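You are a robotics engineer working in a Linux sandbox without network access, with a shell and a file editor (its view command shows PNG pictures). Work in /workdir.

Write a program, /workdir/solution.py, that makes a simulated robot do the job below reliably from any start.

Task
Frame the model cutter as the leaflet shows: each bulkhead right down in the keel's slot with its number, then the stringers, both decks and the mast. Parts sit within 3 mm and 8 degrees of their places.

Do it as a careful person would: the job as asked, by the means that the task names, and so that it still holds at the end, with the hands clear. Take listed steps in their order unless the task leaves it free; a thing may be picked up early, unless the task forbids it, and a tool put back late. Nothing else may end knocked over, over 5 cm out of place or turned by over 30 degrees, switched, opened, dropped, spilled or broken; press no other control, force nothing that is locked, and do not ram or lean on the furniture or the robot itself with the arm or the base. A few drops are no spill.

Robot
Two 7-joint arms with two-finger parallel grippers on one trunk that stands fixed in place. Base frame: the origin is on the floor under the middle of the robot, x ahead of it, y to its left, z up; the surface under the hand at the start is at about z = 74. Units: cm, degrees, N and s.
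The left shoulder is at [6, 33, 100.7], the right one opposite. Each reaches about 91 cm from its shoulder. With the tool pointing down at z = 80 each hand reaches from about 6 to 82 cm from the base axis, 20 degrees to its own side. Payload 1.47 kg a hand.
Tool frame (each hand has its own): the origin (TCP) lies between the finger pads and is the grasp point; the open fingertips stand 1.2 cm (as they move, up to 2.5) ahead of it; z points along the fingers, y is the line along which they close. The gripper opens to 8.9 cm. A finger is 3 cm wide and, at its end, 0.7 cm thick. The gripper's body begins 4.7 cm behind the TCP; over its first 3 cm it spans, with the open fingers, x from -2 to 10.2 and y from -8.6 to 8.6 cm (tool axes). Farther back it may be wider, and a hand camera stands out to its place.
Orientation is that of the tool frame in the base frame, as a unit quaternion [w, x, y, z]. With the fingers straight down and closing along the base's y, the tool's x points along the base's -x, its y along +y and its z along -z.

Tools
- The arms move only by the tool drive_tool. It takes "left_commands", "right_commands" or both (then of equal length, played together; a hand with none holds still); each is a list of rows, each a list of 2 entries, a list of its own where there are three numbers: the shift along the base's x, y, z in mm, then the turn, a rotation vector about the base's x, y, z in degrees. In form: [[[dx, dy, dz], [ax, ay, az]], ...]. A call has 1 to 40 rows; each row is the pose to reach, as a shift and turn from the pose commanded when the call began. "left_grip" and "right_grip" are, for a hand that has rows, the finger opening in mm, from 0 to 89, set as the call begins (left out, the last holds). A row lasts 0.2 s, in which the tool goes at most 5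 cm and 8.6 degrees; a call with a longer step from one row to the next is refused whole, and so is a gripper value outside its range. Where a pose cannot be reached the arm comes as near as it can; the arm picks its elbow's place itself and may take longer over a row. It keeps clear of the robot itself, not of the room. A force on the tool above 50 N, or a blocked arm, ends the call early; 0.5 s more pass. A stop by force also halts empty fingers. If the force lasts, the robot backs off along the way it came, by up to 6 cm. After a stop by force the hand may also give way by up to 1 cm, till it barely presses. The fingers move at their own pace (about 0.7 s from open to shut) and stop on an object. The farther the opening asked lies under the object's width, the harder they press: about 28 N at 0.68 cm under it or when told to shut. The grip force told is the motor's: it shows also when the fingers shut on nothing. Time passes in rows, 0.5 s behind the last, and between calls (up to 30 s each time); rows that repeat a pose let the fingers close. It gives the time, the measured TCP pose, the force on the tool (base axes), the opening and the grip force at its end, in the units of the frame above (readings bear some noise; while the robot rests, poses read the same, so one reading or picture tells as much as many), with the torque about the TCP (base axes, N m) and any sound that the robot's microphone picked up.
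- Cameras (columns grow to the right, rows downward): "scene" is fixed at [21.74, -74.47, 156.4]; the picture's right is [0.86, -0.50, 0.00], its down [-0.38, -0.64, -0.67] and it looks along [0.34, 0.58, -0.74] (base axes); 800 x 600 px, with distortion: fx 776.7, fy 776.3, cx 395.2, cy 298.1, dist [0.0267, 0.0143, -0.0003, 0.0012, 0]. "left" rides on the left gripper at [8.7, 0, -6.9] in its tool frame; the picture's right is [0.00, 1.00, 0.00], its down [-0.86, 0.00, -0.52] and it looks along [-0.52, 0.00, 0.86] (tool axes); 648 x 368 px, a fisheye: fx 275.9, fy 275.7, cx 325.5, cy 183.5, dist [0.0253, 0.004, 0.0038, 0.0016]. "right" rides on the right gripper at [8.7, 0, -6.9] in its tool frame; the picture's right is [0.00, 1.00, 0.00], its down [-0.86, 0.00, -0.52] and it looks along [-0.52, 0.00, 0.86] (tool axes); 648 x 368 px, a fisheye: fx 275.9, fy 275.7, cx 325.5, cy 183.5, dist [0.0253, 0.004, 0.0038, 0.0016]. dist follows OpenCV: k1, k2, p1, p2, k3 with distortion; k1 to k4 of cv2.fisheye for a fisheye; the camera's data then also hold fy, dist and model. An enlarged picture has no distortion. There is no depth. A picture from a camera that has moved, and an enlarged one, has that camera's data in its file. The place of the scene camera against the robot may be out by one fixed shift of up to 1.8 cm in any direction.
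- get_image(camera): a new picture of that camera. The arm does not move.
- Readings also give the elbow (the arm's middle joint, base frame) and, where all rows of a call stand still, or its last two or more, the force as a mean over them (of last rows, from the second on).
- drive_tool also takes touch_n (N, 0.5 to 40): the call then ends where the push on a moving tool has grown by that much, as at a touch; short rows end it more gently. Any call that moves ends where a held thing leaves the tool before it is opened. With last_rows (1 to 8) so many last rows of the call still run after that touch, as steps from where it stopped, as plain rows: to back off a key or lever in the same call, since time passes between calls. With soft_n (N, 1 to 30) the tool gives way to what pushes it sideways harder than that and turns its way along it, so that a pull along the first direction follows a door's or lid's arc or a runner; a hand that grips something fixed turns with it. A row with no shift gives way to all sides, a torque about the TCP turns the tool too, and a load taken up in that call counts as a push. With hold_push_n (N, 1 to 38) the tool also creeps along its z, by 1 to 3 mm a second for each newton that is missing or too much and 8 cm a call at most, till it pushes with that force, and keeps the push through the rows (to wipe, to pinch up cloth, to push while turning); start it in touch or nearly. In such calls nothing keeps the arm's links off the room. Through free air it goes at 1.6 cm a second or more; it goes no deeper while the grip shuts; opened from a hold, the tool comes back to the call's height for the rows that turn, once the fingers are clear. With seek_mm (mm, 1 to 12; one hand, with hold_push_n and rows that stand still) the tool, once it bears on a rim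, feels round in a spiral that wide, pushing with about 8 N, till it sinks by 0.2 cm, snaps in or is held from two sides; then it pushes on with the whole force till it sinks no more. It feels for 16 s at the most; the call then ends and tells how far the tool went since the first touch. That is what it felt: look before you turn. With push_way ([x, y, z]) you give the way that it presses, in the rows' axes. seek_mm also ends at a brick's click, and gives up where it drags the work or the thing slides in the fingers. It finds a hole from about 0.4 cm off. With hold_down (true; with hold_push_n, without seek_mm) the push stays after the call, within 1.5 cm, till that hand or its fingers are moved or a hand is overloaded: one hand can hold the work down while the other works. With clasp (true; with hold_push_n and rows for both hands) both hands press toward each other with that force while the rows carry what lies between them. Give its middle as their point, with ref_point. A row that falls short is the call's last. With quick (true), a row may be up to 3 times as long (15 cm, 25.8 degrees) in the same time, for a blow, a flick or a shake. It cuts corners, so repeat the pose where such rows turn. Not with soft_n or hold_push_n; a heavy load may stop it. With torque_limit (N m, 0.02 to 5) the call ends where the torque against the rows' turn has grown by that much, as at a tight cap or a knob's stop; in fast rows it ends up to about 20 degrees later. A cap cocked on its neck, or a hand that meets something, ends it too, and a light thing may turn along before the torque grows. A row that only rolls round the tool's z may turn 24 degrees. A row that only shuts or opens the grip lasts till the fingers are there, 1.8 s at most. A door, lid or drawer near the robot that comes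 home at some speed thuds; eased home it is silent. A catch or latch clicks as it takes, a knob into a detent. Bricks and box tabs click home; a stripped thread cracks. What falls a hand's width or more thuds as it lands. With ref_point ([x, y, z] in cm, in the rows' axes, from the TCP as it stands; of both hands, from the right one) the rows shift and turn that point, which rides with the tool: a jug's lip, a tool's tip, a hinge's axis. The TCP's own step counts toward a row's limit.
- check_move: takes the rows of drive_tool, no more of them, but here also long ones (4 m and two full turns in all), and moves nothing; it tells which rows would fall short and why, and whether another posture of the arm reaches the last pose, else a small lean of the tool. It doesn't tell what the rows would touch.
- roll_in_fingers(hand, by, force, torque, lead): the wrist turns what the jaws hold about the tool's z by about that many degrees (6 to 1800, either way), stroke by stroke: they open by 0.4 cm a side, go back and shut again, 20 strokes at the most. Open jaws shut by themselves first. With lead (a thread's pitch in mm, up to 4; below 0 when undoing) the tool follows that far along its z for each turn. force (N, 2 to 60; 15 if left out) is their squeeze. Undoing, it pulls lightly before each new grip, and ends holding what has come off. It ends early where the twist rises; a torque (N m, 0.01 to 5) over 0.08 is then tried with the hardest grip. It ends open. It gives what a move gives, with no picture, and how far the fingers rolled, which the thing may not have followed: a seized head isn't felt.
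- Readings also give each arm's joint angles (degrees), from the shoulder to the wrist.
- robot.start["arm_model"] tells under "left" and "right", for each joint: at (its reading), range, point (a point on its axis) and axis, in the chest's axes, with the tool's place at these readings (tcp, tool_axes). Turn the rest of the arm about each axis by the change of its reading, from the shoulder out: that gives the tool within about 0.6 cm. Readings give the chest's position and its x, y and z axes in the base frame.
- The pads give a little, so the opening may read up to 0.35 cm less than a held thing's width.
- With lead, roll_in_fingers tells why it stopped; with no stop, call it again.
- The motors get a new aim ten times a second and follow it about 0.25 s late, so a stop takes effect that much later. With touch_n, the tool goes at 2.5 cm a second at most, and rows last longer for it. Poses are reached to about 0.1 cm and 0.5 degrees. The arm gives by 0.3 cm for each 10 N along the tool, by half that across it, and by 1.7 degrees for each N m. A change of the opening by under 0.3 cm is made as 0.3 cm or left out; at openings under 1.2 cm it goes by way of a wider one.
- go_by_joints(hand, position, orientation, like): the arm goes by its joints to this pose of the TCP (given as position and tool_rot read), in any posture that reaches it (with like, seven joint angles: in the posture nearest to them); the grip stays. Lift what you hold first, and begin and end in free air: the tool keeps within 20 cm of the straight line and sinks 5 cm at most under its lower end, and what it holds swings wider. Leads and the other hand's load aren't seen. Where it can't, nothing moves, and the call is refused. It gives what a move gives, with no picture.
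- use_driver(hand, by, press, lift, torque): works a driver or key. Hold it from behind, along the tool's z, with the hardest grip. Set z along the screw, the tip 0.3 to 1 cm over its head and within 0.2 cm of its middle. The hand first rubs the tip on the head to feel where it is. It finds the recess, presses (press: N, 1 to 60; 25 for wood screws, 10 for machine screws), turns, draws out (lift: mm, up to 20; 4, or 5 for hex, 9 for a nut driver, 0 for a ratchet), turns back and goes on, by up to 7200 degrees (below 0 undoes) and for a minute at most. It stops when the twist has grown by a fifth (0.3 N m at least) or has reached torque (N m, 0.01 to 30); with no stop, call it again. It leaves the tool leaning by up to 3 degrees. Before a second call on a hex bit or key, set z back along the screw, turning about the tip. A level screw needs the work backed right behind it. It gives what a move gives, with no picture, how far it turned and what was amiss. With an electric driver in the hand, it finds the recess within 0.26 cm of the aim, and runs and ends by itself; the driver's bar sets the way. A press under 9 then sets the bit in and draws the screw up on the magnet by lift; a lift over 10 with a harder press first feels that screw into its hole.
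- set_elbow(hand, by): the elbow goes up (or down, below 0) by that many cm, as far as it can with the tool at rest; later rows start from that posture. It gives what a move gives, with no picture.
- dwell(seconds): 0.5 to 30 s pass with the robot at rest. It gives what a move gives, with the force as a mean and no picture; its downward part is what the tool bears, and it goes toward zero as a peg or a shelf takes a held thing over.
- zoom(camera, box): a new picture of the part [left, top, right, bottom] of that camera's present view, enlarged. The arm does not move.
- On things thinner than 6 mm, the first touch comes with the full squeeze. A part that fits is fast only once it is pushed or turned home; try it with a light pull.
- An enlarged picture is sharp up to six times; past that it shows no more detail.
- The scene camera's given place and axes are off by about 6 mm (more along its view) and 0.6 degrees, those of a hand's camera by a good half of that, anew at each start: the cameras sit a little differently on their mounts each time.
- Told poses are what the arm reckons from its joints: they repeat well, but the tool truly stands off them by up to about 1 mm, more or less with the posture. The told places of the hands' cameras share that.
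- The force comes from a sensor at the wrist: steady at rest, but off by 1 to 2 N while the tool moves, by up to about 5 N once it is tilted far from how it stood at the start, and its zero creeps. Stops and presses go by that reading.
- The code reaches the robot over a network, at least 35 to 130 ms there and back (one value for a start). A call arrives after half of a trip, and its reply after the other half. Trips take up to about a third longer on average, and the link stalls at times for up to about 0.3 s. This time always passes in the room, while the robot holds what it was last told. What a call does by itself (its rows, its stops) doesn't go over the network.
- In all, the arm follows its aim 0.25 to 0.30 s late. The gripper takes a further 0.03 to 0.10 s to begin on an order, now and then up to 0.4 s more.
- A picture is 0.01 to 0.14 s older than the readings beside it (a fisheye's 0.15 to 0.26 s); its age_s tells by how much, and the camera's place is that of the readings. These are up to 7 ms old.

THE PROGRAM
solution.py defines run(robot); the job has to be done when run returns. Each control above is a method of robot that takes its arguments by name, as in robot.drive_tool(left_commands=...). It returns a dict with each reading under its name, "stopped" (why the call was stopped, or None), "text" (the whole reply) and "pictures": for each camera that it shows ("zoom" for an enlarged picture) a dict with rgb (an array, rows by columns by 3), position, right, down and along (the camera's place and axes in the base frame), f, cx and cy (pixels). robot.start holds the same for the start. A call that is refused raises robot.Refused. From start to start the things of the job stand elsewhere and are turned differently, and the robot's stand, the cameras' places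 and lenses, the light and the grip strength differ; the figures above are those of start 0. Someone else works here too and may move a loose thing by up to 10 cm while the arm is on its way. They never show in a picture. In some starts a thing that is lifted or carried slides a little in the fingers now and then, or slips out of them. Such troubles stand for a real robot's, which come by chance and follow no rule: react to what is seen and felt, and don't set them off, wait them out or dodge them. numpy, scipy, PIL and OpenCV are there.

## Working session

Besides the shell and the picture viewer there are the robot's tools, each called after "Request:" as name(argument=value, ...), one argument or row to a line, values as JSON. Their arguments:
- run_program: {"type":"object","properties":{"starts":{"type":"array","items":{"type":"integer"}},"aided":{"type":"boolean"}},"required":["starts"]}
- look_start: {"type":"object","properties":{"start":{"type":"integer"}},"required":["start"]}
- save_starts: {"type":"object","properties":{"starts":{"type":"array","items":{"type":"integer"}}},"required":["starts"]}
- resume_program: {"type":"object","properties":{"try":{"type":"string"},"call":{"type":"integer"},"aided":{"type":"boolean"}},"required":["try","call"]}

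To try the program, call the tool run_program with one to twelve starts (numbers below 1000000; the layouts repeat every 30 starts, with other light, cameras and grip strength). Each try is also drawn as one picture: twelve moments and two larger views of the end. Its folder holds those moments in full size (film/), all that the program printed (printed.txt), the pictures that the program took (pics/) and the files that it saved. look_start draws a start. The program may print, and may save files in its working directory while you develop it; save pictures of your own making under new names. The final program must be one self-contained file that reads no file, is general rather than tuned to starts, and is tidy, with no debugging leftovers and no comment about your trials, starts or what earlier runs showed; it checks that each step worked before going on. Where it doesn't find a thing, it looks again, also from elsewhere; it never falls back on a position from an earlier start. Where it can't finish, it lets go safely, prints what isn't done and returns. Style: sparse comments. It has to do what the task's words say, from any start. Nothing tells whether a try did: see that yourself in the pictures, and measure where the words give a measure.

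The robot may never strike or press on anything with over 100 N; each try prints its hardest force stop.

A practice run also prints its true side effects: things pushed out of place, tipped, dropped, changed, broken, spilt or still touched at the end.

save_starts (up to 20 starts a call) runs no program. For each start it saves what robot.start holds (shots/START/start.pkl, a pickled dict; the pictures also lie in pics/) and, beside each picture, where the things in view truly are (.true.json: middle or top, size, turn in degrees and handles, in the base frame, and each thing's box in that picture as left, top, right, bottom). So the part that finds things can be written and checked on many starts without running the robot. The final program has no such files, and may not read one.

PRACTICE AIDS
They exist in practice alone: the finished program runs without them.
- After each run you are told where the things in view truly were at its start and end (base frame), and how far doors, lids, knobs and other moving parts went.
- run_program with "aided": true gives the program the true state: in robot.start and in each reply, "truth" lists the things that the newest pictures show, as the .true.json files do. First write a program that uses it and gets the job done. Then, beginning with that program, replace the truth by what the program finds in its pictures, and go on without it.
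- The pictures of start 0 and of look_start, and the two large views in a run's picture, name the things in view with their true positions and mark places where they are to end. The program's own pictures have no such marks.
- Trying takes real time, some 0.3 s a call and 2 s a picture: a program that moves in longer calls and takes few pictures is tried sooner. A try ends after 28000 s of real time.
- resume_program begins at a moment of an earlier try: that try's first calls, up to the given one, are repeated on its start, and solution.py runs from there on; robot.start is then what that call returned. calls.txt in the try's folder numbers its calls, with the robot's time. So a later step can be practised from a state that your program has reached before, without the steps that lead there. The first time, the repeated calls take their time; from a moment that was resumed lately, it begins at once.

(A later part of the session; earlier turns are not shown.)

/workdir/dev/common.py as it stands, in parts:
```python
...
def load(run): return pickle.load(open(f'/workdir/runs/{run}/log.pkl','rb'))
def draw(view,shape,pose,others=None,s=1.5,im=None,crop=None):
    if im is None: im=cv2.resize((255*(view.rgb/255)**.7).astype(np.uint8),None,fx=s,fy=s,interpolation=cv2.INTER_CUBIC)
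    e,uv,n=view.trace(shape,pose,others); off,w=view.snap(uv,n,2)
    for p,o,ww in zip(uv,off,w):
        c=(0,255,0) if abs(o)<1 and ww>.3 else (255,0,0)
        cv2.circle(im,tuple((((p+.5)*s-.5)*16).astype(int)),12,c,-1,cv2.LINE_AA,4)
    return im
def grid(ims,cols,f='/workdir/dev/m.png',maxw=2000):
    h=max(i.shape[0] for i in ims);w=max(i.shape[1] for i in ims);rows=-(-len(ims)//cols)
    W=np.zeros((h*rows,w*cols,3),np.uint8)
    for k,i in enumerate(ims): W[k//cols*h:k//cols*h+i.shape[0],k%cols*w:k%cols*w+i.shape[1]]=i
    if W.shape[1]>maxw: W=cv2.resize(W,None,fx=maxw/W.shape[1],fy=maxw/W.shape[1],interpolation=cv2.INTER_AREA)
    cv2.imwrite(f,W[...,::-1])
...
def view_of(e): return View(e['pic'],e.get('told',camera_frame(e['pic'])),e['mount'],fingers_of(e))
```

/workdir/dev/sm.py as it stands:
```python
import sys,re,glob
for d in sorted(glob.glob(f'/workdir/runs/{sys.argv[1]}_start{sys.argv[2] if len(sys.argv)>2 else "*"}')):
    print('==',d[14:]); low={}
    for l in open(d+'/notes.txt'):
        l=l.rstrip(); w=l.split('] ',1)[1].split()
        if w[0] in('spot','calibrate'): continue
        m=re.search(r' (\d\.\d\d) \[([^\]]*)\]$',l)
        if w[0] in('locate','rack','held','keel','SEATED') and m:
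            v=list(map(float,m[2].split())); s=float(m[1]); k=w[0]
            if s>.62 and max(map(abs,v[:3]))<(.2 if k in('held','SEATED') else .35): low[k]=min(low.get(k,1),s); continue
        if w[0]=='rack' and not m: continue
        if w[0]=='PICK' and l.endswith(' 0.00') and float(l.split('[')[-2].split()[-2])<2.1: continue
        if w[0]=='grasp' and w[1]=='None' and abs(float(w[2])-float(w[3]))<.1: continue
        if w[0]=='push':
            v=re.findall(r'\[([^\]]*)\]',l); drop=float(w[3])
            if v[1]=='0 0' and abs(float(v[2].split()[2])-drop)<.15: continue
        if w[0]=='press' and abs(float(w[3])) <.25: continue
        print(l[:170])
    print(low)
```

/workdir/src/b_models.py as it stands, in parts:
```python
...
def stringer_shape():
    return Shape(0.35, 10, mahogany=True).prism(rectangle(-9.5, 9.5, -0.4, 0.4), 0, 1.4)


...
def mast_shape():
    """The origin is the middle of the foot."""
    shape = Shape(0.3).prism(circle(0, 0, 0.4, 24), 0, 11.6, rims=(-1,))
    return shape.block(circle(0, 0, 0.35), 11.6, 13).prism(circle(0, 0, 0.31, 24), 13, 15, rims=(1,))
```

```bash
cd /workdir; python dev/sm.py 020
```

```text
== 020_start1
[24 155]   rack 0.61 [0.01 0.02 0 -0.08 -0.01 -0.36]
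[37 323] held bulkhead 5 0.93 [0.02 0.02 0.35 -0 0.18 0.17]
[39 328] measure bulkhead 5 0.96 0.92 [0.04 0.02 -0.03 0.01 -0.04 0.32] (0.86 161) (0.93 376) [0.01 0.02 0.37 -0.15 -0.01 0.28]
[43 385] TROUBLE the bulkhead 6 was not lifted: stopped in row 9 (right hand): the held thing left the tool; the commanded pose is now the measured one
[46 404] recognised bulkhead 6 (0.93 930) [39.94 -4 81.21 0.14 -0.16 -90.33]
[49 436] confirmed (0.95 987) [39.93 -3.99 81.21 0.06 -0.02 -90.37]
[53 470] measure bulkhead 6 0.96 0.98 [0.04 -0.02 -0.01 -0.01 -0.05 0.32] (0.75 163) (0.89 360) [0.01 0.02 0 -0.27 0.11 0.2]
[55 490]   push [0 0] 1.35 [-0.08 -0 1.82 -0.04 -0.22 0.11] [0.4 0.3 0.7] True
[55 493]   push [0.15 0] 1.35 [-0.15 -0.02 1.84 -0.02 -0.57 0.11] [-0.5 -0.5 -0.1] True
[55 497]   push [0 0.15] 1.35 [-0.03 -0.01 1.82 0.05 0.12 -0] [0.5 -1 0] True
[55 501]   push [-0.15 0] 1.35 [0.01 -0.04 1.83 -0.08 0.46 0] [1.1 -0.1 0.5] True
[55 504]   push [-0 -0.15] 1.35 [-0.07 0.04 1.84 -0.28 -0.01 -0] [0.6 1.3 0.4] True
[55 508]   push [0.28 0] 1.35 [-0.17 -0.02 1.85 0.1 -0.79 0.11] [-2.4 0.4 0.5] True
[55 511]   push [0.14 0.24] 1.35 [-0.15 -0.02 1.84 0.06 0.01 -0.23] [-1.9 -1.4 -1.6] True
[55 515]   push [-0.14 0.24] 1.35 [-0.04 -0.13 1.84 0.13 0.82 0] [-2.2 -5.3 4.5] False
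[55 518]   push [-0.28 0] 1.35 [0.13 -0.13 1.83 -0.42 0.44 0.34] [4.1 -0.6 3.1] False
[55 522]   push [-0.14 -0.24] 1.35 [0.2 -0.05 1.85 -0.16 -0.12 0.23] [0.3 0.3 -0.3] True
[55 525]   push [0.14 -0.24] 1.35 [-0.01 -0.01 1.94 -0.14 -0.57 0.11] [-0.6 0.8 -0.3] True
[57 531] TROUBLE the bulkhead 6 has slipped out
[60 556] recognised bulkhead 6 (0.90 836) [61.79 -19.5 83.21 0.15 -0.12 174.3]
[63 590] confirmed (0.83 932) [61.8 -19.51 83.27 0 -0.05 174.4]
[67 615] measure bulkhead 6 0.96 0.98 [0.07 -0.01 -0.03 0.01 -0.04 0.34] (0.80 170) (0.89 364) [-0.03 0.02 0.04 -0.14 0.13 0.23]
[88 845] held first stringer 0.79 [-0.21 -0 0.14 0 -0.12 -0.1]
[90 855] measure first stringer 0.96 0.95 [0.01 -0.01 -0.02 0 0.06 -0.34] (0.85 46) (0.84 164) [-0 -0 0.01 0.3 -0.32 -0.16]
[93 882] SEATED first stringer 0.88 [-0.39 -0.06 -0.51 0.01 -0.14 -0.1]
[93 882] TROUBLE the first stringer does not show in its place
[96 903] recognised first stringer (0.76 324) [50.22 -17.25 76.43 41.65 -42.27 -82.74]
[99 930] confirmed (0.36 251) [50.21 -17.3 76.3 36.97 -36.02 -84.04]
[102 945] recognised first stringer (0.65 315) [55.36 -12.81 76.35 107.1 -31.81 -97.9]
[105 975] confirmed (0.12 395) [55.38 -12.73 76.48 106.72 -32.99 -97.8]
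[108 990] recognised first stringer (0.98 164) [59.14 17.56 73.21 126.54 1.1 -0.6]
[111 1023] confirmed (0.19 612) [59.05 17.24 72.93 126.18 0.11 -0.05]
[114 1044] recognised first stringer (0.63 379) [67.99 -22.64 82.65 62.04 58.16 77.49]
[117 1076] confirmed (0.18 558) [67.99 -22.71 82.5 60.86 58.96 76.98]
[120 1091] recognised first stringer (0.52 624) [33.72 -17.67 79.29 54.86 54.36 77.28]
[123 1118] confirmed (0.30 606) [33.69 -17.38 78.96 55.94 55.93 76.41]
[126 1135] recognised first stringer (0.51 328) [69.16 -39.04 76.8 100.26 -73.77 -62.56]
[129 1160] confirmed (0.17 477) [69.29 -39.04 77.11 99.06 -73.92 -63.12]
[132 1175] recognised first stringer (0.62 425) [77.6 -9.45 73.86 -23.49 -17.96 89.67]
[135 1205] confirmed (0.43 562) [77.62 -9.47 74.02 -27.9 -17.26 88.42]
[138 1222] recognised first stringer (0.58 446) [33.8 -4.34 82.08 64.49 62.26 73.53]
[141 1249] confirmed (0.36 520) [33.93 -4.36 82.26 61.78 61.56 73.37]
[144 1266] recognised first stringer (0.59 450) [68.16 -30.59 82.06 59.26 59.77 74.09]
[147 1292] confirmed (0.20 557) [68.24 -30.77 82.12 58.27 60.73 72.47]
[150 1307] recognised first stringer (0.54 612) [33.74 -32.72 79.22 53.47 53.11 77.84]
[153 1332] confirmed (0.28 524) [33.8 -32.72 79.12 53.57 53.45 77.63]
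[156 1348] recognised first stringer (0.48 571) [57.5 12.45 78.16 0.36 101.62 148.41]
[159 1375] confirmed (0.24 601) [57.59 12.6 78.29 -3.21 -103.24 -143.38]
[162 1392] recognised first stringer (0.68 251) [60.76 25.43 70.55 38.51 -26.04 -4.32]
[162 1409] confirmed (0.69 250) [60.76 25.46 70.51 38.61 -25.86 -4.26]
[162 1409] TROUBLE no hand can take the first stringer
[165 1425] recognised first stringer (0.53 446) [67.79 28.72 79.51 87.53 -81.35 -59.88]
[168 1455] confirmed (0.29 562) [67.85 28.74 79.8 88.56 -79.84 -60.99]
[171 1470] recognised first stringer (0.48 562) [59.78 23.57 72.8 -1.19 21.01 -178.59]
[174 1504] confirmed (0.49 488) [59.77 23.72 72.88 0.58 -31.62 177.09]
[174 1504] TROUBLE no hand can take the first stringer
[177 1520] recognised first stringer (0.38 603) [58.27 19.08 77.58 63.4 0.05 0.1]
[180 1548] recognised first stringer (0.44 519) [58.57 19.48 77.53 47.52 0.05 0.07]
[183 1586] recognised first stringer (0.48 573) [57.53 12.44 78.17 0.1 102.06 147.87]
[186 1613] confirmed (0.25 599) [57.63 12.55 78.43 -2.31 -103.9 -144.28]
[189 1632] recognised first stringer (0.54 460) [69.42 29.01 82.66 77 -74.11 -66.12]
[192 1660] confirmed (0.14 613) [69.51 29.3 82.47 75.81 -75.22 -63.93]
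[195 1675] recognised first stringer (0.52 552) [34.92 28.83 79.27 42.55 -42.48 -82.43]
[198 1705] confirmed (0.26 616) [34.57 28.75 79.11 41.51 -45.13 -79.67]
[201 1725] recognised first stringer (0.65 260) [60.74 25.4 70.6 38.31 -26.03 -4.5]
[201 1743] confirmed (0.67 253) [60.74 25.42 70.57 38.56 -25.83 -4.37]
[201 1743] TROUBLE no hand can take the first stringer
[204 1758] recognised first stringer (0.50 403) [67.19 27.93 80.55 90.86 -84.5 -57.3]
[207 1785] confirmed (0.25 562) [67.28 27.92 80.85 91.01 -84.04 -57.83]
[210 1800] recognised first stringer (0.43 519) [58.57 19.48 77.54 47.59 0.04 0.06]
[213 1826] recognised first stringer (0.57 501) [69.38 29.09 82.58 70.28 -69.11 -69.48]
[216 1853] confirmed (0.17 606) [69.42 29.35 82.28 69.4 -70 -68.67]
[219 1874] recognised first stringer (0.43 584) [55.55 13.74 78.64 110.54 -2.17 0.76]
[222 1906] recognised first stringer (0.55 440) [33.77 27.87 82.39 62.86 63.06 73.16]
[225 1935] confirmed (0.27 606) [33.92 27.66 82.35 62.87 62.64 73.41]
[228 1956] recognised first stringer (0.67 249) [60.74 25.43 70.54 38.38 -26.06 -4.36]
[228 1973] confirmed (0.67 249) [60.74 25.44 70.51 38.52 -25.93 -4.32]
[228 1973] TROUBLE no hand can take the first stringer
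[230 1996] held second stringer 0.57 [-0 0.06 0 0 -0.02 0.1]
[231 2004]   push [0 0] 0.00 [-0.05 0.05 1.31 0.02 -0.04 0.08] [0.1 0.4 0.3] True
[231 2014] short None [1.55 1.52 -0.61 0.11 -0.06 -0.1] [45.8 13.5 9.1 92.5 -21.3 60.7 -123.1]
[231 2014] viewpoint the left arm did not get to its goal
[233 2017] measure second stringer 0.89 0.78 [0.04 0.04 0.01 0.01 -0.02 0.35] (0.82 67) (0.90 175) [-0 0.01 0.01 0.48 -0.02 0.19]
[235 2034]   push [0 0] 0.00 [0.01 -0.04 1.3 0 0.11 -0.07] [0.1 0.5 1] True
[235 2037]   push [0.15 0] 0.00 [0.03 0.19 1.31 0.01 -0.06 -0.07] [0.3 0.5 0.6] True
[235 2040]   push [0 0.15] 0.00 [-0.2 0.01 1.34 0 0.11 -0.07] [0.2 0.3 0.7] True
[235 2043]   push [-0.15 0] 0.00 [0.08 -0.16 1.31 0 0.11 -0.15] [0.3 0.3 2] True
[235 2046]   push [-0 -0.15] 0.00 [0.06 -0.05 1.31 0.01 -0.05 0.34] [0.2 0.5 1.3] True
[235 2049]   push [0.28 0] 0.00 [0.03 0.33 1.32 0.01 -0.06 -0.15] [-0.1 0.2 1] True
[235 2052]   push [0.14 0.24] 0.00 [-0.27 0.09 1.31 0.01 -0.06 -0.15] [0.1 0.2 0.8] True
[235 2055]   push [-0.14 0.24] 0.00 [-0.19 -0.1 1.31 0.01 -0.05 0.34] [0.2 0.4 0.5] True
[235 2058]   push [-0.28 0] 0.00 [-0.02 -0.27 1.29 0.01 -0.06 -0.15] [-0.1 0.2 0.9] True
[235 2061]   push [-0.14 -0.24] 0.00 [0.29 -0.15 1.31 0.01 -0.06 -0.15] [0.3 0.6 0.9] True
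[235 2064]   push [0.14 -0.24] 0.00 [0.21 0.16 1.32 0 0.11 -0.15] [0.1 0.3 0.6] True
[235 2073] short None [1.23 1.28 -0.47 -0.17 0.07 0.19] [45.7 14.9 9.4 90.6 -21.5 61.5 -123.4]
[235 2073] viewpoint the left arm did not get to its goal
[237 2077] measure second stringer 0.91 0.79 [0.05 0.06 0.01 0.01 -0.01 0.34] (0.78 67) (0.88 175) [0.01 0 -0.01 0.38 -0.06 0.02]
[238 2086] held second stringer 0.79 [0.2 0.01 -0.09 0.02 -0.14 0.03]
[239 2093]   push [0 0] 0.00 [-0.02 0.03 1.34 -0.25 -0.01 0.4] [0.4 0.4 1.2] True
[239 2096]   push [0.15 0] 0.00 [0.02 0.12 1.32 0.15 0.09 -0.01] [0.2 0.6 1.4] True
[239 2099]   push [0 0.15] 0.00 [-0.19 0.02 1.3 0.15 0.09 -0.01] [0.4 -0.1 1.4] True
[239 2102]   push [-0.15 0] 0.00 [0.02 -0.1 1.33 -0.17 0.07 -0.01] [0.2 0.5 0.9] True
[239 2105]   push [-0 -0.15] 0.00 [0.21 -0.08 1.32 -0.17 0.07 -0.01] [0.2 0.9 1.3] True
[239 2108]   push [0.28 0] 0.00 [-0.08 0.32 1.33 0.16 -0.08 -0] [0.3 0.5 1.3] True
[239 2111]   push [0.14 0.24] 0.00 [-0.21 0.1 1.32 0.16 -0.08 -0.17] [0.4 0.2 1.7] True
[239 2114]   push [-0.14 0.24] 0.00 [-0.23 -0.13 1.33 0.32 -0.07 0.16] [1 0.5 1.6] True
[239 2117]   push [-0.28 0] 0.00 [0.04 -0.3 1.33 -0 -0.08 0.08] [0.7 0.6 1.6] True
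[239 2120]   push [-0.14 -0.24] 0.00 [0.26 -0.11 1.34 -0.41 -0.03 0.08] [0.2 0.8 1.1] True
[239 2123]   push [0.14 -0.24] 0.00 [0.24 0.14 1.33 -0 -0.08 0.08] [0.2 0.2 1.3] True
[239 2132] short None [1.16 1.2 -0.47 -0.06 -0.06 -0.09] [52.6 15.1 1.6 90.3 -19.2 61.1 -124.1]
[239 2132] viewpoint the left arm did not get to its goal
[241 2135] measure second stringer 0.92 0.80 [0.04 0.07 0.01 0.01 -0.02 0.33] (0.79 67) (0.89 175) [-0 -0.01 -0 0.38 0 0.06]
[243 2152]   push [0 0] 0.00 [0.01 -0.02 1.33 -0.11 0.04 -0.48] [0.2 0.5 0.8] True
[243 2155]   push [0.15 0] 0.00 [-0.01 0.14 1.32 -0.11 0.04 0.09] [0.2 0.5 1] True
[243 2158]   push [0 0.15] 0.00 [-0.19 0.01 1.32 0.05 0.05 0.09] [0.3 0.2 1.4] True
[243 2161]   push [-0.15 0] 0.00 [0.05 -0.15 1.32 0.37 0.07 0.01] [0.6 0.7 2] True
[243 2164]   push [-0 -0.15] 0.00 [0.12 -0 1.31 -0.11 0.04 0.09] [0.3 0.5 1] True
[243 2167]   push [0.28 0] 0.00 [-0.04 0.27 1.31 -0.11 0.04 0.09] [0.2 0.4 0.9] True
[243 2170]   push [0.14 0.24] 0.00 [-0.22 0.17 1.32 -0.11 0.04 0.09] [0.3 0.4 0.7] True
[243 2173]   push [-0.14 0.24] 0.00 [-0.19 -0.17 1.32 0.21 0.06 0.01] [0.6 0.9 1.1] True
[243 2176]   push [-0.28 0] 0.00 [0.01 -0.3 1.32 0.21 0.05 -0.48] [0.8 1 1.1] True
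[243 2179]   push [-0.14 -0.24] 0.00 [0.23 -0.15 1.31 -0.43 -0.14 0.01] [0.3 0.9 1.1] True
[243 2182]   push [0.14 -0.24] 0.00 [0.23 0.18 1.33 0.14 -0.19 0.01] [0.3 0.4 1] True
[243 2191] short None [1.35 1.27 -0.53 0.02 -0.17 -0.19] [46.3 14.8 9.1 90.9 -21.6 61.3 -122.5]
[243 2191] viewpoint the left arm did not get to its goal
[245 2194] measure second stringer 0.93 0.80 [0.03 0.06 0.03 0.01 -0.02 0.34] (0.79 67) (0.90 175) [0 -0 0 0.3 -0.07 -0.04]
[247 2212]   push [0 0] 0.00 [0 0 1.3 -0.13 -0.1 0.06] [0.5 0.2 1.3] True
[247 2214]   push [0.15 0] 0.00 [-0 0.13 1.33 -0.13 -0.1 0.06] [0.4 0.5 0.9] True
[247 2217]   push [0 0.15] 0.00 [-0.15 0.03 1.31 0.27 0.01 0.06] [0.5 -0.1 1.5] True
[247 2220]   push [-0.15 0] 0.00 [-0 -0.19 1.32 -0.06 0.15 -0.11] [0.4 0.7 1.4] True
[247 2223]   push [-0 -0.15] 0.00 [0.12 -0.03 1.31 -0.06 0.15 -0.11] [0.1 0.4 1.1] True
[247 2226]   push [0.28 0] 0.00 [-0 0.31 1.3 -0.06 0.15 -0.11] [0.1 0.4 0.8] True
[247 2229]   push [0.14 0.24] 0.00 [-0.28 0.14 1.34 0.2 -0.23 0.47] [0.6 0.1 0.9] True
[247 2232]   push [-0.14 0.24] 0.00 [-0.2 -0.22 1.31 -0.3 0.06 -0.11] [0.8 0.9 1.5] True
[247 2235]   push [-0.28 0] 0.00 [0.02 -0.22 1.33 0.27 0.01 -0.1] [0.3 0.6 1.5] True
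[247 2238]   push [-0.14 -0.24] 0.00 [0.27 -0.12 1.3 0.27 0.01 -0.1] [0.7 0.6 1.6] True
[247 2241]   push [0.14 -0.24] 0.00 [0.12 0.07 1.32 -0.45 -0.11 0.38] [0.3 0.5 1.5] True
[247 2250] short None [1.31 1.38 -0.52 -0.12 0.08 -0.08] [53.4 14.9 0.7 90.5 -18.9 61.3 -124]
[247 2250] viewpoint the left arm did not get to its goal
[249 2253] measure second stringer 0.92 0.80 [0.01 0.06 0.03 0.01 -0.01 0.34] (0.82 67) (0.92 175) [-0 -0 -0 0.21 0.02 -0.03]
[251 2270]   push [0 0] 0.00 [0.09 0.03 1.35 -0.08 0.04 -0.09] [0.5 0.3 1.6] True
[251 2273]   push [0.15 0] 0.00 [-0.04 0.16 1.33 0.08 0.05 -0.09] [0.5 0.4 1.1] True
[251 2276]   push [0 0.15] 0.00 [-0.16 0.03 1.33 0.49 -0.01 0.07] [0.5 0.4 1.3] True
[251 2279]   push [-0.15 0] 0.00 [0.04 -0.14 1.31 0.16 -0.03 -0.09] [0.3 0.3 1.5] True
[251 2282]   push [-0 -0.15] 0.00 [0.14 -0.04 1.34 -0.33 0.11 -0.09] [0.5 0.8 1.8] True
[251 2285]   push [0.28 0] 0.00 [0.01 0.28 1.32 -0.33 0.11 -0.09] [0.4 0.6 0.8] True
[251 2288]   push [0.14 0.24] 0.00 [-0.29 0.13 1.32 0.16 -0.03 -0.09] [0.4 0.1 1.2] True
[251 2291]   push [-0.14 0.24] 0.00 [-0.2 -0.16 1.33 0.16 -0.02 0.48] [0.9 1 1.2] True
[251 2294]   push [-0.28 0] 0.00 [-0.01 -0.23 1.31 0.33 -0.02 -0.17] [0.2 0.6 1.4] True
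[251 2297]   push [-0.14 -0.24] 0.00 [0.26 -0.13 1.32 -0.4 -0.14 -0.09] [0.2 0.6 1.2] True
[251 2300]   push [0.14 -0.24] 0.00 [0.25 0.12 1.32 0 -0.04 -0.09] [0.1 0.9 1.1] True
[251 2309] short None [1.33 1.33 -0.56 -0.11 -0.05 -0.1] [46.2 14.8 8.9 90.8 -21.4 61.4 -123.1]
[251 2309] viewpoint the left arm did not get to its goal
[253 2311] measure second stringer 0.88 0.80 [0.03 0.07 0.03 0.01 -0.02 0.34] (0.76 66) (0.94 175) [0.01 0 -0 0.24 -0.01 -0.04]
[253 2311] SET DOWN second stringer 7
[256 2352] recognised second stringer (0.74 552) [53.84 -46.74 74.37 0.21 128.87 125.46]
[259 2381] confirmed (0.65 552) [53.91 -46.74 74.47 0.23 131.08 123.14]
[259 2381] PICK second stringer right 0.67 1.40 [2 2.2 0.7 0 -127.28 127.28] 3.58
[260 2392] locate second stringer 0.62 [-0 -0 -0.01 -0 0.02 -0]
[260 2401] grasp None 1.40 0.80 [-0.02 0.03 -0.01 -0.14 0.01 -0.15] [0.4 1.6 1.6]
[260 2405] TROUBLE the second stringer is not as it was
[263 2422] recognised second stringer (0.96 542) [53.97 -46.05 73.99 0.01 0.04 -0.52]
[266 2450] confirmed (0.92 552) [54 -46.07 74 -1.24 -0.01 -0.46]
[268 2478] held second stringer 0.72 [0.2 0.04 0.42 0.01 -0.05 0.05]
[268 2484] short None [1.55 1.56 -0.56 0 0.19 -0.05] [52.9 13.3 0.8 92.7 -18.7 60.3 -124.9]
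[268 2484] viewpoint the left arm did not get to its goal
[270 2487] measure second stringer 0.91 0.80 [0.03 0.05 -0 0.02 -0.01 0.32] (0.74 66) (0.86 175) [-0.03 0.02 0.21 0.41 -1.88 0.2]
[271 2497] held second stringer 0.80 [-0.22 0 0.49 -0.01 0.06 0.12]
[272 2501] held second stringer 0.87 [-0.01 -0 0.21 -0 0.15 0.03]
[272 2505]   push [0 0] 0.00 [0.07 -0.07 1.33 0.03 0.01 -0.23] [0.1 0.7 0.7] True
[272 2508]   push [0.15 0] 0.00 [0.02 -0.09 1.35 -0.04 0.08 0.26] [0 0.4 1.1] True
[272 2510]   push [0 0.15] 0.00 [0.12 -0.06 1.34 -0.28 -0.01 0.26] [0 0.1 1.3] True
[272 2513]   push [-0.15 0] 0.00 [-0.02 0.19 1.34 0.12 -0.07 -0.23] [0.3 0.5 1.3] True
[272 2516]   push [-0 -0.15] 0.00 [-0.12 0.06 1.32 0.12 -0.07 -0.23] [0 0.7 0.9] True
[272 2519]   push [0.28 0] 0.00 [0.03 -0.29 1.35 0.29 -0.06 0.25] [0 0.2 1.1] True
[272 2522]   push [0.14 0.24] 0.00 [0.25 -0.15 1.33 -0.2 0.07 0.26] [0.5 0.2 1.6] True
[272 2525]   push [-0.14 0.24] 0.00 [0.22 0.17 1.33 -0.21 0.08 -0.23] [0.5 0.2 1.2] True
[272 2528]   push [-0.28 0] 0.00 [-0.06 0.25 1.3 -0.21 -0.09 -0.39] [0.4 0.4 1.8] True
[272 2531]   push [-0.14 -0.24] 0.00 [-0.24 0.19 1.32 0.53 0.03 0.17] [-0.2 0.7 1] True
[272 2534]   push [0.14 -0.24] 0.00 [-0.2 -0.16 1.33 -0.03 -0.08 0.25] [0 0.4 1] True
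[272 2543] short None [1.53 1.59 -0.6 -0.05 -0.04 -0.14] [44.8 14.3 10.4 91.6 -21.8 61.2 -122.4]
< truncated lines 184-1046 >
...73] confirmed (0.18 163) [83.97 -23.85 82.29 127.75 -100.68 10.22]
[146 1189] recognised mast (0.52 249) [78.12 -2.91 74.11 4.28 20.2 -160.49]
[149 1215] confirmed (0.17 364) [78.1 -2.89 74.12 3.79 20.13 -160.44]
[152 1230] recognised mast (0.43 233) [71.9 -36.68 68.73 41.32 13.26 -59.33]
[155 1253] recognised mast (0.54 300) [49.52 -19.38 75.09 -1.01 110.74 140.6]
[158 1277] confirmed (0.30 323) [49.2 -19.4 75.17 2.11 109.71 139.33]
[161 1292] recognised mast (0.79 169) [69.12 -0.68 73.74 46.26 -80.84 -46.23]
[164 1317] confirmed (0.73 171) [69.22 -0.73 73.88 46.07 -80.98 -46.34]
[164 1317] TROUBLE no hand can take the mast
[167 1335] recognised mast (0.77 165) [69.11 -0.57 74.14 27.41 -88 -26.25]
[170 1362] confirmed (0.71 175) [69.19 -0.59 74.18 27.43 -88.09 -26.22]
[170 1362] TROUBLE no hand can take the mast
[173 1378] recognised mast (0.81 157) [69.12 -0.72 74.06 -118.32 -18.79 116.51]
[176 1408] confirmed (0.73 172) [69.19 -0.69 74.13 -118.84 -19.25 116.32]
[176 1408] TROUBLE no hand can take the mast
[183 1445] recognised mast (0.87 132) [69.42 19.77 72.6 -43.61 -70.34 86.43]
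[186 1479] confirmed (0.09 354) [69.33 19.61 72.61 -44.04 -69.37 86.13]
[189 1501] recognised mast (0.79 163) [69.15 -0.58 73.94 47.73 -80.75 -47.06]
[192 1530] confirmed (0.70 176) [69.21 -0.59 74.16 48.09 -81.39 -46.74]
[192 1530] TROUBLE no hand can take the mast
[195 1547] recognised mast (0.80 158) [69.16 -0.67 73.86 -117.36 -18.44 118.31]
[198 1575] confirmed (0.71 173) [69.19 -0.69 73.93 -118.1 -18.73 117.84]
[198 1575] TROUBLE no hand can take the mast
[201 1592] recognised mast (0.68 220) [64.22 -0.61 74.14 -50.03 -80.76 49.82]
[204 1618] confirmed (0.60 230) [64.2 -0.7 74.16 -50.33 -80.35 49.47]
[204 1618] TROUBLE no hand can take the mast
[207 1634] recognised mast (0.50 354) [64.06 4.37 73.93 69.35 -68.98 -69.66]
[210 1660] confirmed (0.49 352) [64.13 4.38 74 69.66 -68.89 -69.3]
[210 1660] TROUBLE no hand can take the mast
[216 1692] recognised mast (0.81 165) [70.46 20.76 71.12 -49.11 -70.25 75.3]
[219 1723] confirmed (0.13 354) [70.45 20.82 71.17 -49.26 -71.12 75.31]
[222 1744] recognised mast (0.80 181) [69.13 -0.66 73.74 45.83 -80.24 -46.34]
[225 1771] confirmed (0.71 173) [69.2 -0.67 73.91 46.41 -81.03 -45.85]
[225 1771] TROUBLE no hand can take the mast
[228 1787] recognised mast (0.79 154) [69.2 -0.74 73.96 117.2 -20.38 -116.53]
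[231 1814] confirmed (0.72 174) [69.22 -0.7 74.12 117.56 -20.17 -116.35]
[231 1814] TROUBLE no hand can take the mast
[234 1830] recognised mast (0.54 336) [69.09 4.35 73.74 87.64 -53.35 -89.56]
[237 1858] confirmed (0.46 353) [69.07 4.29 73.92 87.93 -53.79 -89.44]
[237 1858] TROUBLE no hand can take the mast
[240 1874] recognised mast (0.80 254) [69.07 18.17 74.06 -57.94 -75.61 58.72]
[243 1904] confirmed (0.59 352) [69.18 18.24 73.99 -58.2 -75.75 58.49]
[243 1904] TROUBLE no hand can take the mast
[249 1944] recognised mast (0.64 128) [68.98 -0.45 74.19 96.69 -42.75 -115.26]
[252 1976] confirmed (0.13 276) [69.01 -0.61 74.14 97.68 -43.68 -114.72]
[255 1992] recognised mast (0.82 156) [54.11 -0.66 74.12 -87.35 55.76 -86.62]
[258 2021] confirmed (0.60 181) [54.17 -0.7 74.08 -86.98 55.3 -86.76]
[258 2021] TROUBLE no hand can take the mast
[261 2038] recognised mast (0.74 166) [54.2 -0.65 74.12 21.94 89.24 22.04]
[264 2065] confirmed (0.66 179) [54.2 -0.7 74.04 21.67 88.19 22.22]
[264 2065] TROUBLE no hand can take the mast
[267 2081] recognised mast (0.80 156) [69.18 -0.71 73.72 -117 -17.92 118.91]
[270 2109] confirmed (0.71 173) [69.19 -0.66 73.93 -118.17 -18.31 118.12]
[270 2109] TROUBLE no hand can take the mast
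[273 2125] recognised mast (0.54 352) [64.13 4.27 74 70.99 -68.55 -71.27]
[276 2152] confirmed (0.46 351) [64.11 4.27 74.04 71.11 -68.56 -71.14]
[276 2152] TROUBLE no hand can take the mast
{'locate': 0.65, 'rack': 0.67, 'held': 0.78, 'keel': 0.76, 'SEATED': 0.75}
== 020_start4
[22 143] held bulkhead 1 0.63 [-0.01 -0.01 0.41 0.03 -0.07 -0.01]
[24 148] measure bulkhead 1 0.92 0.98 [-0.02 -0.01 0.02 -0.06 0.02 -0.19] (0.72 61) (0.95 154) [0 -0.02 0.4 -0.01 0.11 0.01]
[29 210] held bulkhead 2 0.64 [-0.01 -0.02 0.26 0.09 -0.12 0]
[31 215] measure bulkhead 2 0.91 0.97 [0 0.02 0.04 -0.06 0 -0.18] (0.65 82) (0.93 206) [0.02 -0.02 0.24 0.15 -0.15 0.07]
[37 280] held bulkhead 3 0.61 [-0.01 -0.02 0.01 0.03 0.04 0.02]
[39 316] TROUBLE the bulkhead 4 was not lifted: stopped in row 6 (right hand): the held thing left the tool; the commanded pose is now the measured one
[42 334] recognised bulkhead 4 (0.81 832) [35.72 -26.71 81.17 -0.28 0.12 -86.64]
[45 364] confirmed (0.85 962) [35.7 -26.72 81.2 -0.04 -0.19 -86.58]
[49 391] measure bulkhead 4 0.93 0.93 [-0.04 0.01 0.01 -0.05 -0.02 -0.19] (0.69 192) (0.82 367) [0.02 -0.01 0.01 0.01 -0.06 -0.09]
[76 700] grasp True 0.80 2.08 [-0.03 -0.04 1.31 0.15 -0.07 -0.01] [-0.4 0.1 0.5]
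[76 703] TROUBLE the first stringer is not as it was
[79 720] recognised first stringer (0.61 589) [57.26 -42.27 74.04 -14.55 -0.09 2]
[82 750] confirmed (0.72 626) [57.24 -42.03 73.93 -5.16 -0.05 2]
[82 750] PICK first stringer right 2.40 0.80 [5.48 -0 2.88 -179.01 -0 -18.82] 13.01
[84 774] held first stringer 0.59 [-0.02 -0.03 -0.04 -0.03 -0.21 0.05]
[84 785] short None [2.58 3.62 -4.57 -0.05 0.1 -0.01] [49.9 15.2 9.5 84 -22.9 71.6 -112.8]
[84 785] viewpoint the left arm did not get to its goal
[86 788] measure first stringer 0.91 0.79 [0.05 -0.02 0 0.04 0 -0.02] (0.32 60) (0.61 180) [-0.03 0 -0.08 -0.06 0.08 -0.44]
[87 798] held first stringer 0.49 [0.01 -0.01 0.02 -0.02 -0.1 0.03]
[88 802] held first stringer 0.46 [0.01 -0.01 0.02 -0.02 -0.13 0.04]
[89 815] SEATED first stringer 0.56 [-0.07 -0.08 -0.7 -0.05 -0.03 -0.39]
[89 815] TROUBLE the first stringer does not show in its place
[92 832] recognised first stringer (0.65 334) [72.72 -9.44 73.48 26.81 -25.81 -84.9]
[94 853] confirmed (0.27 340) [72.74 -9.39 73.47 26.74 -25.98 -84.85]
[97 869] recognised first stringer (0.55 349) [68.27 -21.36 81.46 48.84 -49.09 -79.62]
[100 899] confirmed (0.39 567) [68.22 -21.37 81.63 43.71 -48.63 -78.95]
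[103 915] recognised first stringer (0.38 572) [69.47 -16.86 84.73 32.4 -37.77 -81.88]
[106 941] recognised first stringer (0.53 357) [68.17 -6.26 81.19 47.59 -50.01 -78.02]
[109 974] confirmed (0.32 566) [68.01 -6.24 81.22 47.69 -50.55 -77.69]
[112 990] recognised first stringer (0.73 302) [56.67 -47.76 74.39 -0.68 156.37 89.04]
[115 1019] confirmed (0.32 562) [56.78 -47.71 74.33 0.21 -156.44 -88.86]
[118 1035] recognised first stringer (0.47 505) [34.44 -17.27 77.17 41.66 39.16 88.07]
[121 1064] confirmed (0.15 331) [34.64 -17.2 77.18 42.62 39.09 88.21]
[124 1081] recognised first stringer (0.78 280) [62.76 -5.03 73.92 77.59 76.01 64.72]
[127 1109] confirmed (0.89 184) [62.8 -4.89 73.91 76.17 76.49 64.52]
[127 1109] TROUBLE no hand can take the first stringer
[130 1125] recognised first stringer (0.47 519) [64.37 -2.39 78.65 73.56 -73.16 -66.47]
[133 1150] confirmed (0.29 491) [64.38 -2.38 79.14 69.05 -69.03 -69.26]
[136 1166] recognised first stringer (0.86 124) [40.92 -5.38 74.78 32.55 39.05 89.07]
[139 1195] confirmed (0.13 504) [40.72 -5.17 74.9 31.24 39.26 89.69]
[142 1210] recognised first stringer (0.49 352) [72.4 -13.06 73.47 -25.74 -3.18 87.87]
[144 1229] confirmed (0.47 330) [72.51 -13.02 73.56 -27.23 -12.33 87.27]
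[144 1229] TROUBLE no hand can take the first stringer
[147 1246] recognised first stringer (0.48 585) [65.62 -12.47 79.57 64.03 -57.65 -77.13]
[150 1272] confirmed (0.25 444) [65.67 -12.5 79.51 60.78 -59.51 -75.65]
[153 1287] recognised first stringer (0.41 401) [64.49 -19.84 79.59 68.1 61.42 76.76]
[156 1312] recognised first stringer (0.43 540) [65.49 -3.42 77.07 61.88 -61.95 -73.48]
[159 1336] recognised first stringer (0.50 362) [66.78 -18.96 81.16 79.61 78.12 63.46]
[162 1364] confirmed (0.32 459) [66.67 -18.96 81.28 79.44 77.77 63.62]
[165 1380] recognised first stringer (0.53 532) [64.93 -3.17 76.03 62.93 -63.21 -72.54]
[168 1411] confirmed (0.56 392) [64.79 -3.19 75.84 61.12 -61.08 -73.97]
[168 1411] TROUBLE no hand can take the first stringer
[171 1428] recognised first stringer (0.57 429) [71.86 -7.51 74.43 -25.29 -14.14 88.79]
[174 1463] confirmed (0.33 562) [71.91 -7.63 74.63 -26.53 -17.8 88.33]
[177 1479] recognised first stringer (0.51 548) [64.91 -2.76 76.04 62.99 -63.25 -72.5]
[180 1510] confirmed (0.41 392) [64.82 -2.78 75.81 62.01 -61.83 -73.57]
[183 1526] recognised first stringer (0.48 322) [62.83 -1.25 83.47 63.99 64.65 71.99]
[186 1558] confirmed (0.14 591) [62.66 -1.34 83.58 61.27 68.26 71.4]
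[189 1572] recognised first stringer (0.80 204) [74.43 -23.87 71.64 -25.97 -15.12 87.33]
[189 1572] confirmed (0.74 143) [74.63 -23.86 71.71 -32.42 -21.08 86.77]
[189 1572] TROUBLE no hand can take the first stringer
[197 1658] recognised first stringer (0.44 354) [77.71 -13.22 70.26 38 -86.17 5.7]
[200 1687] recognised first stringer (0.44 304) [86.45 -6.47 74.66 -133.53 -74.19 75.15]
[203 1713] recognised first stringer (0.61 552) [73.1 -29.86 73.42 -1.96 6.88 90.47]
[206 1742] confirmed (0.50 626) [72.91 -29.67 73.92 3.79 7.28 91.67]
[206 1742] TROUBLE no hand can take the first stringer
[209 1759] recognised first stringer (0.54 642) [77.15 -29.43 82.16 77.95 -74.76 -62.62]
[212 1787] confirmed (0.60 488) [77.37 -29.41 81.83 78.07 -75.17 -62.17]
[212 1787] PICK first stringer right 0.67 1.40 [-2 2.2 0.7 0 -127.28 127.28] 10.57
[213 1793] locate first stringer 0.52 [0.01 -0.01 -0.05 -0 -0.12 0.01]
[213 1798] grasp True 1.40 2.68 [-0.01 -0.02 2.96 0.06 -0.12 0.15] [1.3 0.3 0.2]
[213 1801] TROUBLE the first stringer is not as it was
[216 1822] recognised first stringer (0.58 542) [73.03 -29.39 73.61 -0.47 0.12 -87.56]
[219 1855] confirmed (0.72 546) [72.92 -29.56 74.39 0.54 -0.31 -87.4]
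[219 1855] TROUBLE no hand can take the first stringer
[222 1871] recognised first stringer (0.53 629) [76.52 -29.45 80.7 32.25 33.8 87.84]
[225 1904] confirmed (0.50 636) [76.5 -29.48 80.82 35.21 37.09 86.93]
[225 1904] PICK first stringer right 0.67 1.40 [2 2.2 0.7 90 0 0] 43.99
[226 1913] locate first stringer 0.50 [0.04 0.08 -0.08 -0 -0.04 -0.05]
[226 1913] TROUBLE the first stringer is not as it was
[229 1932] recognised first stringer (0.58 606) [76.12 -30.35 81.73 47.26 44.25 87.41]
[232 1967] confirmed (0.40 552) [76.09 -30.4 81.73 49.6 47.66 85.24]
[235 1982] recognised first stringer (0.60 552) [73 -29.57 74.01 0.75 -0.21 92.64]
[238 2011] confirmed (0.73 544) [72.91 -29.57 74.45 -0.56 -0.53 92.5]
[238 2011] TROUBLE no hand can take the first stringer
[241 2027] recognised first stringer (0.50 632) [76.52 -29.44 80.67 32.5 34.08 87.75]
[244 2056] confirmed (0.51 636) [76.5 -29.47 80.79 34.62 36.65 86.99]
[244 2056] PICK first stringer right 0.67 1.40 [2 2.2 0.7 90 0 0] 44.63
[245 2065] locate first stringer 0.50 [0.03 0.08 -0.08 -0 -0.09 -0.08]
[245 2065] TROUBLE the first stringer is not as it was
[248 2087] recognised first stringer (0.58 542) [73.07 -28.73 73.07 -2.76 4.56 91.66]
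[250 2112] confirmed (0.28 340) [72.99 -28.5 73.33 -4.53 7.55 90.97]
[253 2127] recognised first stringer (0.57 553) [73.47 -30.13 72.6 1.87 2.3 92.41]
[254 2144] confirmed (0.53 202) [73.28 -30.21 72.48 -0.52 0.57 92.08]
[254 2144] TROUBLE no hand can take the first stringer
[255 2153] SEATED second stringer 0.71 [0.14 0.13 -0.29 0.04 0.01 -0.04]
[256 2159] SEATED second stringer 0.74 [0.17 -0.1 -0.2 -0.09 0.04 -0.1]
[259 2174] recognised first stringer (0.54 595) [76.47 -28.55 80.62 37.63 39.08 86.38]
[262 2203] confirmed (0.48 636) [76.47 -28.55 80.86 35.25 37.52 86.67]
[262 2203] PICK first stringer right 0.67 1.40 [-2 2.2 0.7 90 0 0] 43.66
[263 2212] locate first stringer 0.48 [0.07 0.11 -0.12 -0 -0.16 -0.15]
[263 2212] TROUBLE the first stringer is not as it was
[266 2232] recognised first stringer (0.60 596) [76.45 -29.36 80.59 44.93 46.41 84.12]
[269 2261] confirmed (0.52 582) [76.46 -29.43 80.64 39.91 41.82 85.34]
[269 2261] PICK first stringer right 0.67 1.40 [2 2.2 0.7 90 0 0] 37.90
[270 2270] locate first stringer 0.48 [-0.03 -0 0 -0 0.05 0.03]
[270 2270] TROUBLE the first stringer is not as it was
[273 2289] recognised first stringer (0.55 488) [77.54 -27.86 81.23 77.74 -82.15 -56.07]
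[276 2319] confirmed (0.46 507) [77.59 -27.92 81.15 80.24 -80.76 -56.94]
[276 2319] PICK first stringer right 0.67 1.40 [2 2.2 0.7 0 -127.28 127.28] 16.81
[277 2326] locate first stringer 0.62 [0.27 -0 0.04 -0 -0.06 0.01]
[277 2332] grasp True 1.40 2.72 [0.03 -0.05 2.97 0.07 -0.17 -0.04] [1.8 0.4 0.7]
[277 2335] TROUBLE the first stringer is not as it was
[280 2356] recognised first stringer (0.55 607) [76.53 -29.81 80.63 43.94 46.1 83.89]
[283 2385] confirmed (0.47 609) [76.57 -29.67 80.6 39.64 41.5 85.6]
[283 2385] PICK first stringer right 0.67 1.40 [2 2.2 0.7 90 0 0] 38.30
[284 2394] locate first stringer 0.48 [0.05 -0.01 0.01 -0 0.08 0.06]
[284 2394] TROUBLE the first stringer is not as it was
[287 2410] recognised second stringer (0.70 240) [67.42 -20.56 81.97 52.93 -54.97 -76.13]
[290 2437] confirmed (0.20 440) [67.44 -20.58 81.8 53.81 -54.08 -75.31]
[293 2453] recognised second stringer (0.79 453) [54.17 -16.96 82.45 -2.52 2.21 -87.18]
[296 2483] confirmed (0.85 336) [54.24 -16.95 82.45 -0.57 0.33 -87.2]
[300 2507] recognised first stringer (0.50 626) [76.89 -29.07 79.65 42.95 42.33 86.99]
[303 2540] confirmed (0.45 582) [76.59 -29.06 80.02 43.62 44.1 85.2]
[303 2540] PICK first stringer right 0.67 1.40 [2 2.2 0.7 90 0 0] 34.20
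[304 2548] locate first stringer 0.45 [0.16 -0.15 0.22 0.01 0.45 0.29]
[304 2548] TROUBLE the first stringer is not as it was
[307 2568] recognised first stringer (0.49 623) [76.98 -29 79.31 42.12 41.5 87.06]
[310 2597] confirmed (0.40 582) [76.65 -29.01 79.76 44.4 43.36 86.05]
[313 2614] recognised first stringer (0.54 552) [73.41 -29.75 72.98 -0.63 4.53 91.45]
[314 2630] confirmed (0.57 202) [73.52 -29.8 73.07 1.8 7.24 90.62]
[314 2630] TROUBLE no hand can take the first stringer
[317 2648] recognised first stringer (0.55 552) [73.51 -30.29 72.57 -13.01 -6.92 -91.05]
[318 2668] confirmed (0.30 202) [73.57 -30.1 72.58 -13.02 -6.92 -91.27]
[321 2686] recognised first stringer (0.55 554) [73.56 -30.06 72.57 1.78 2.31 92.5]
[322 2707] confirmed (0.54 202) [73.35 -30.16 72.43 -0.78 0.64 92.05]
[322 2707] TROUBLE no hand can take the first stringer
[325 2725] recognised first stringer (0.55 478) [74.42 -28.94 72.44 82.74 -75.79 -61.88]
[325 2725] confirmed (0.57 498) [74.41 -28.99 72.49 81.17 -77.84 -59.93]
[325 2725] TROUBLE no hand can take the first stringer
[328 2752] recognised first stringer (0.55 552) [73.27 -29.17 73.32 -2.33 7.96 90.48]
[331 2782] confirmed (0.40 596) [73.11 -29.07 73.86 -0.85 5.32 90.95]
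[334 2798] recognised first stringer (0.59 552) [72.86 -29.19 74.84 -0.74 -0.5 92.51]
[337 2827] confirmed (0.70 549) [72.98 -29.06 74.45 -0.56 -0.34 92.52]
[337 2827] TROUBLE no hand can take the first stringer
{'locate': 0.76, 'rack': 0.7, 'keel': 0.81, 'held': 0.63, 'SEATED': 0.7}
```

```bash
cd /workdir; grep -n "mast" runs/020_start3/notes.txt | grep -v spot | head -12 | cut -c1-140; grep -B3 -A3 -m2 "refused" runs/020_start22/notes.txt | cut -c1-160; python - <<'EOF'
exec(open('/workdir/dev/common.py').read())
import re
ims=[]
for run,i in (('020_start1',93),('020_start4',89),('020_start3',None)):
    L=load(run)
    if i is None: i=[k for k,e in enumerate(L) if e.get('name')=='mast' and e['tag']=='insert'][0]
    e=L[i]; sh=mast_shape() if e['name']=='mast' else stringer_shape()
    im=(255*(e['pic']['rgb']/255)**.7).astype(np.uint8)
    ims+= [draw(view_of(e),sh,e['world'][e['name']][0],s=1,im=im.copy()),draw(view_of(e),sh,e['part'],s=1,im=im.copy())]
grid(ims[::2]+ims[1::2],3)
EOF
```

```text
222:[109 916] PICK mast right 0.00 0.80 [0 0 11.78 0 180 0] 0.00
223:[110 922] locate mast 0.91 [0.03 -0.12 0 -0.11 0.05 0.02]
226:[111 942] held mast 0.80 [-0 -0.05 -0.02 -0.2 0.08 -0]
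228:[112 946] held mast 0.88 [-0 -0.05 -0.02 -0.24 0.07 -0]
231:[113 959] SEATED mast 0.81 [-0.5 -0.01 -0 0.09 -0 0]
232:[113 959] TROUBLE the mast does not show in its place
233:[116 976] recognised mast (0.92 101) [48.71 -19.57 74.18 -72.89 -23.23 -38.1]
235:[122 1016] recognised mast (0.56 305) [49.53 -19.37 75.07 -1.5 111.05 140.34]
237:[128 1057] recognised mast (0.51 171) [83.2 -26.49 79.48 123.93 -107.78 6.09]
239:[128 1057] PICK mast right 3.05 0.80 [1.61 0 2.75 -68.88 -0 166.3] 28.81
240:[129 1071] locate mast 0.20 [0.47 0.11 0.14 0.02 0 -0.04]
241:[129 1071] TROUBLE the mast is not as it was
[73 709] locate second stringer 0.77 [0.1 0.15 -0 -0 0 0.21]
[73 718] grasp None 0.80 0.81 [-0 0.01 -0.12 -0.15 -0.06 -0.22] [-1.4 -0.3 0]
[73 720] PASS second stringer 0.67 0.80 [-2 0 -1.23 0 0 180] [44.06 3.3 96.99 -89.63 0 8.19]
[73 725] detour the robot refused a move: it found no way there; nothing moved
[73 729] TROUBLE the robot refused a move: it found no way there; nothing moved
[73 729] PASS second stringer 0.67 0.80 [-2 0 -1.23 0 0 180] [44.06 3.3 96.99 -89.63 0 8.19]
[73 729] detour the robot refused a move: it found no way there; nothing moved
[73 732] TROUBLE the robot refused a move: it found no way there; nothing moved
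```

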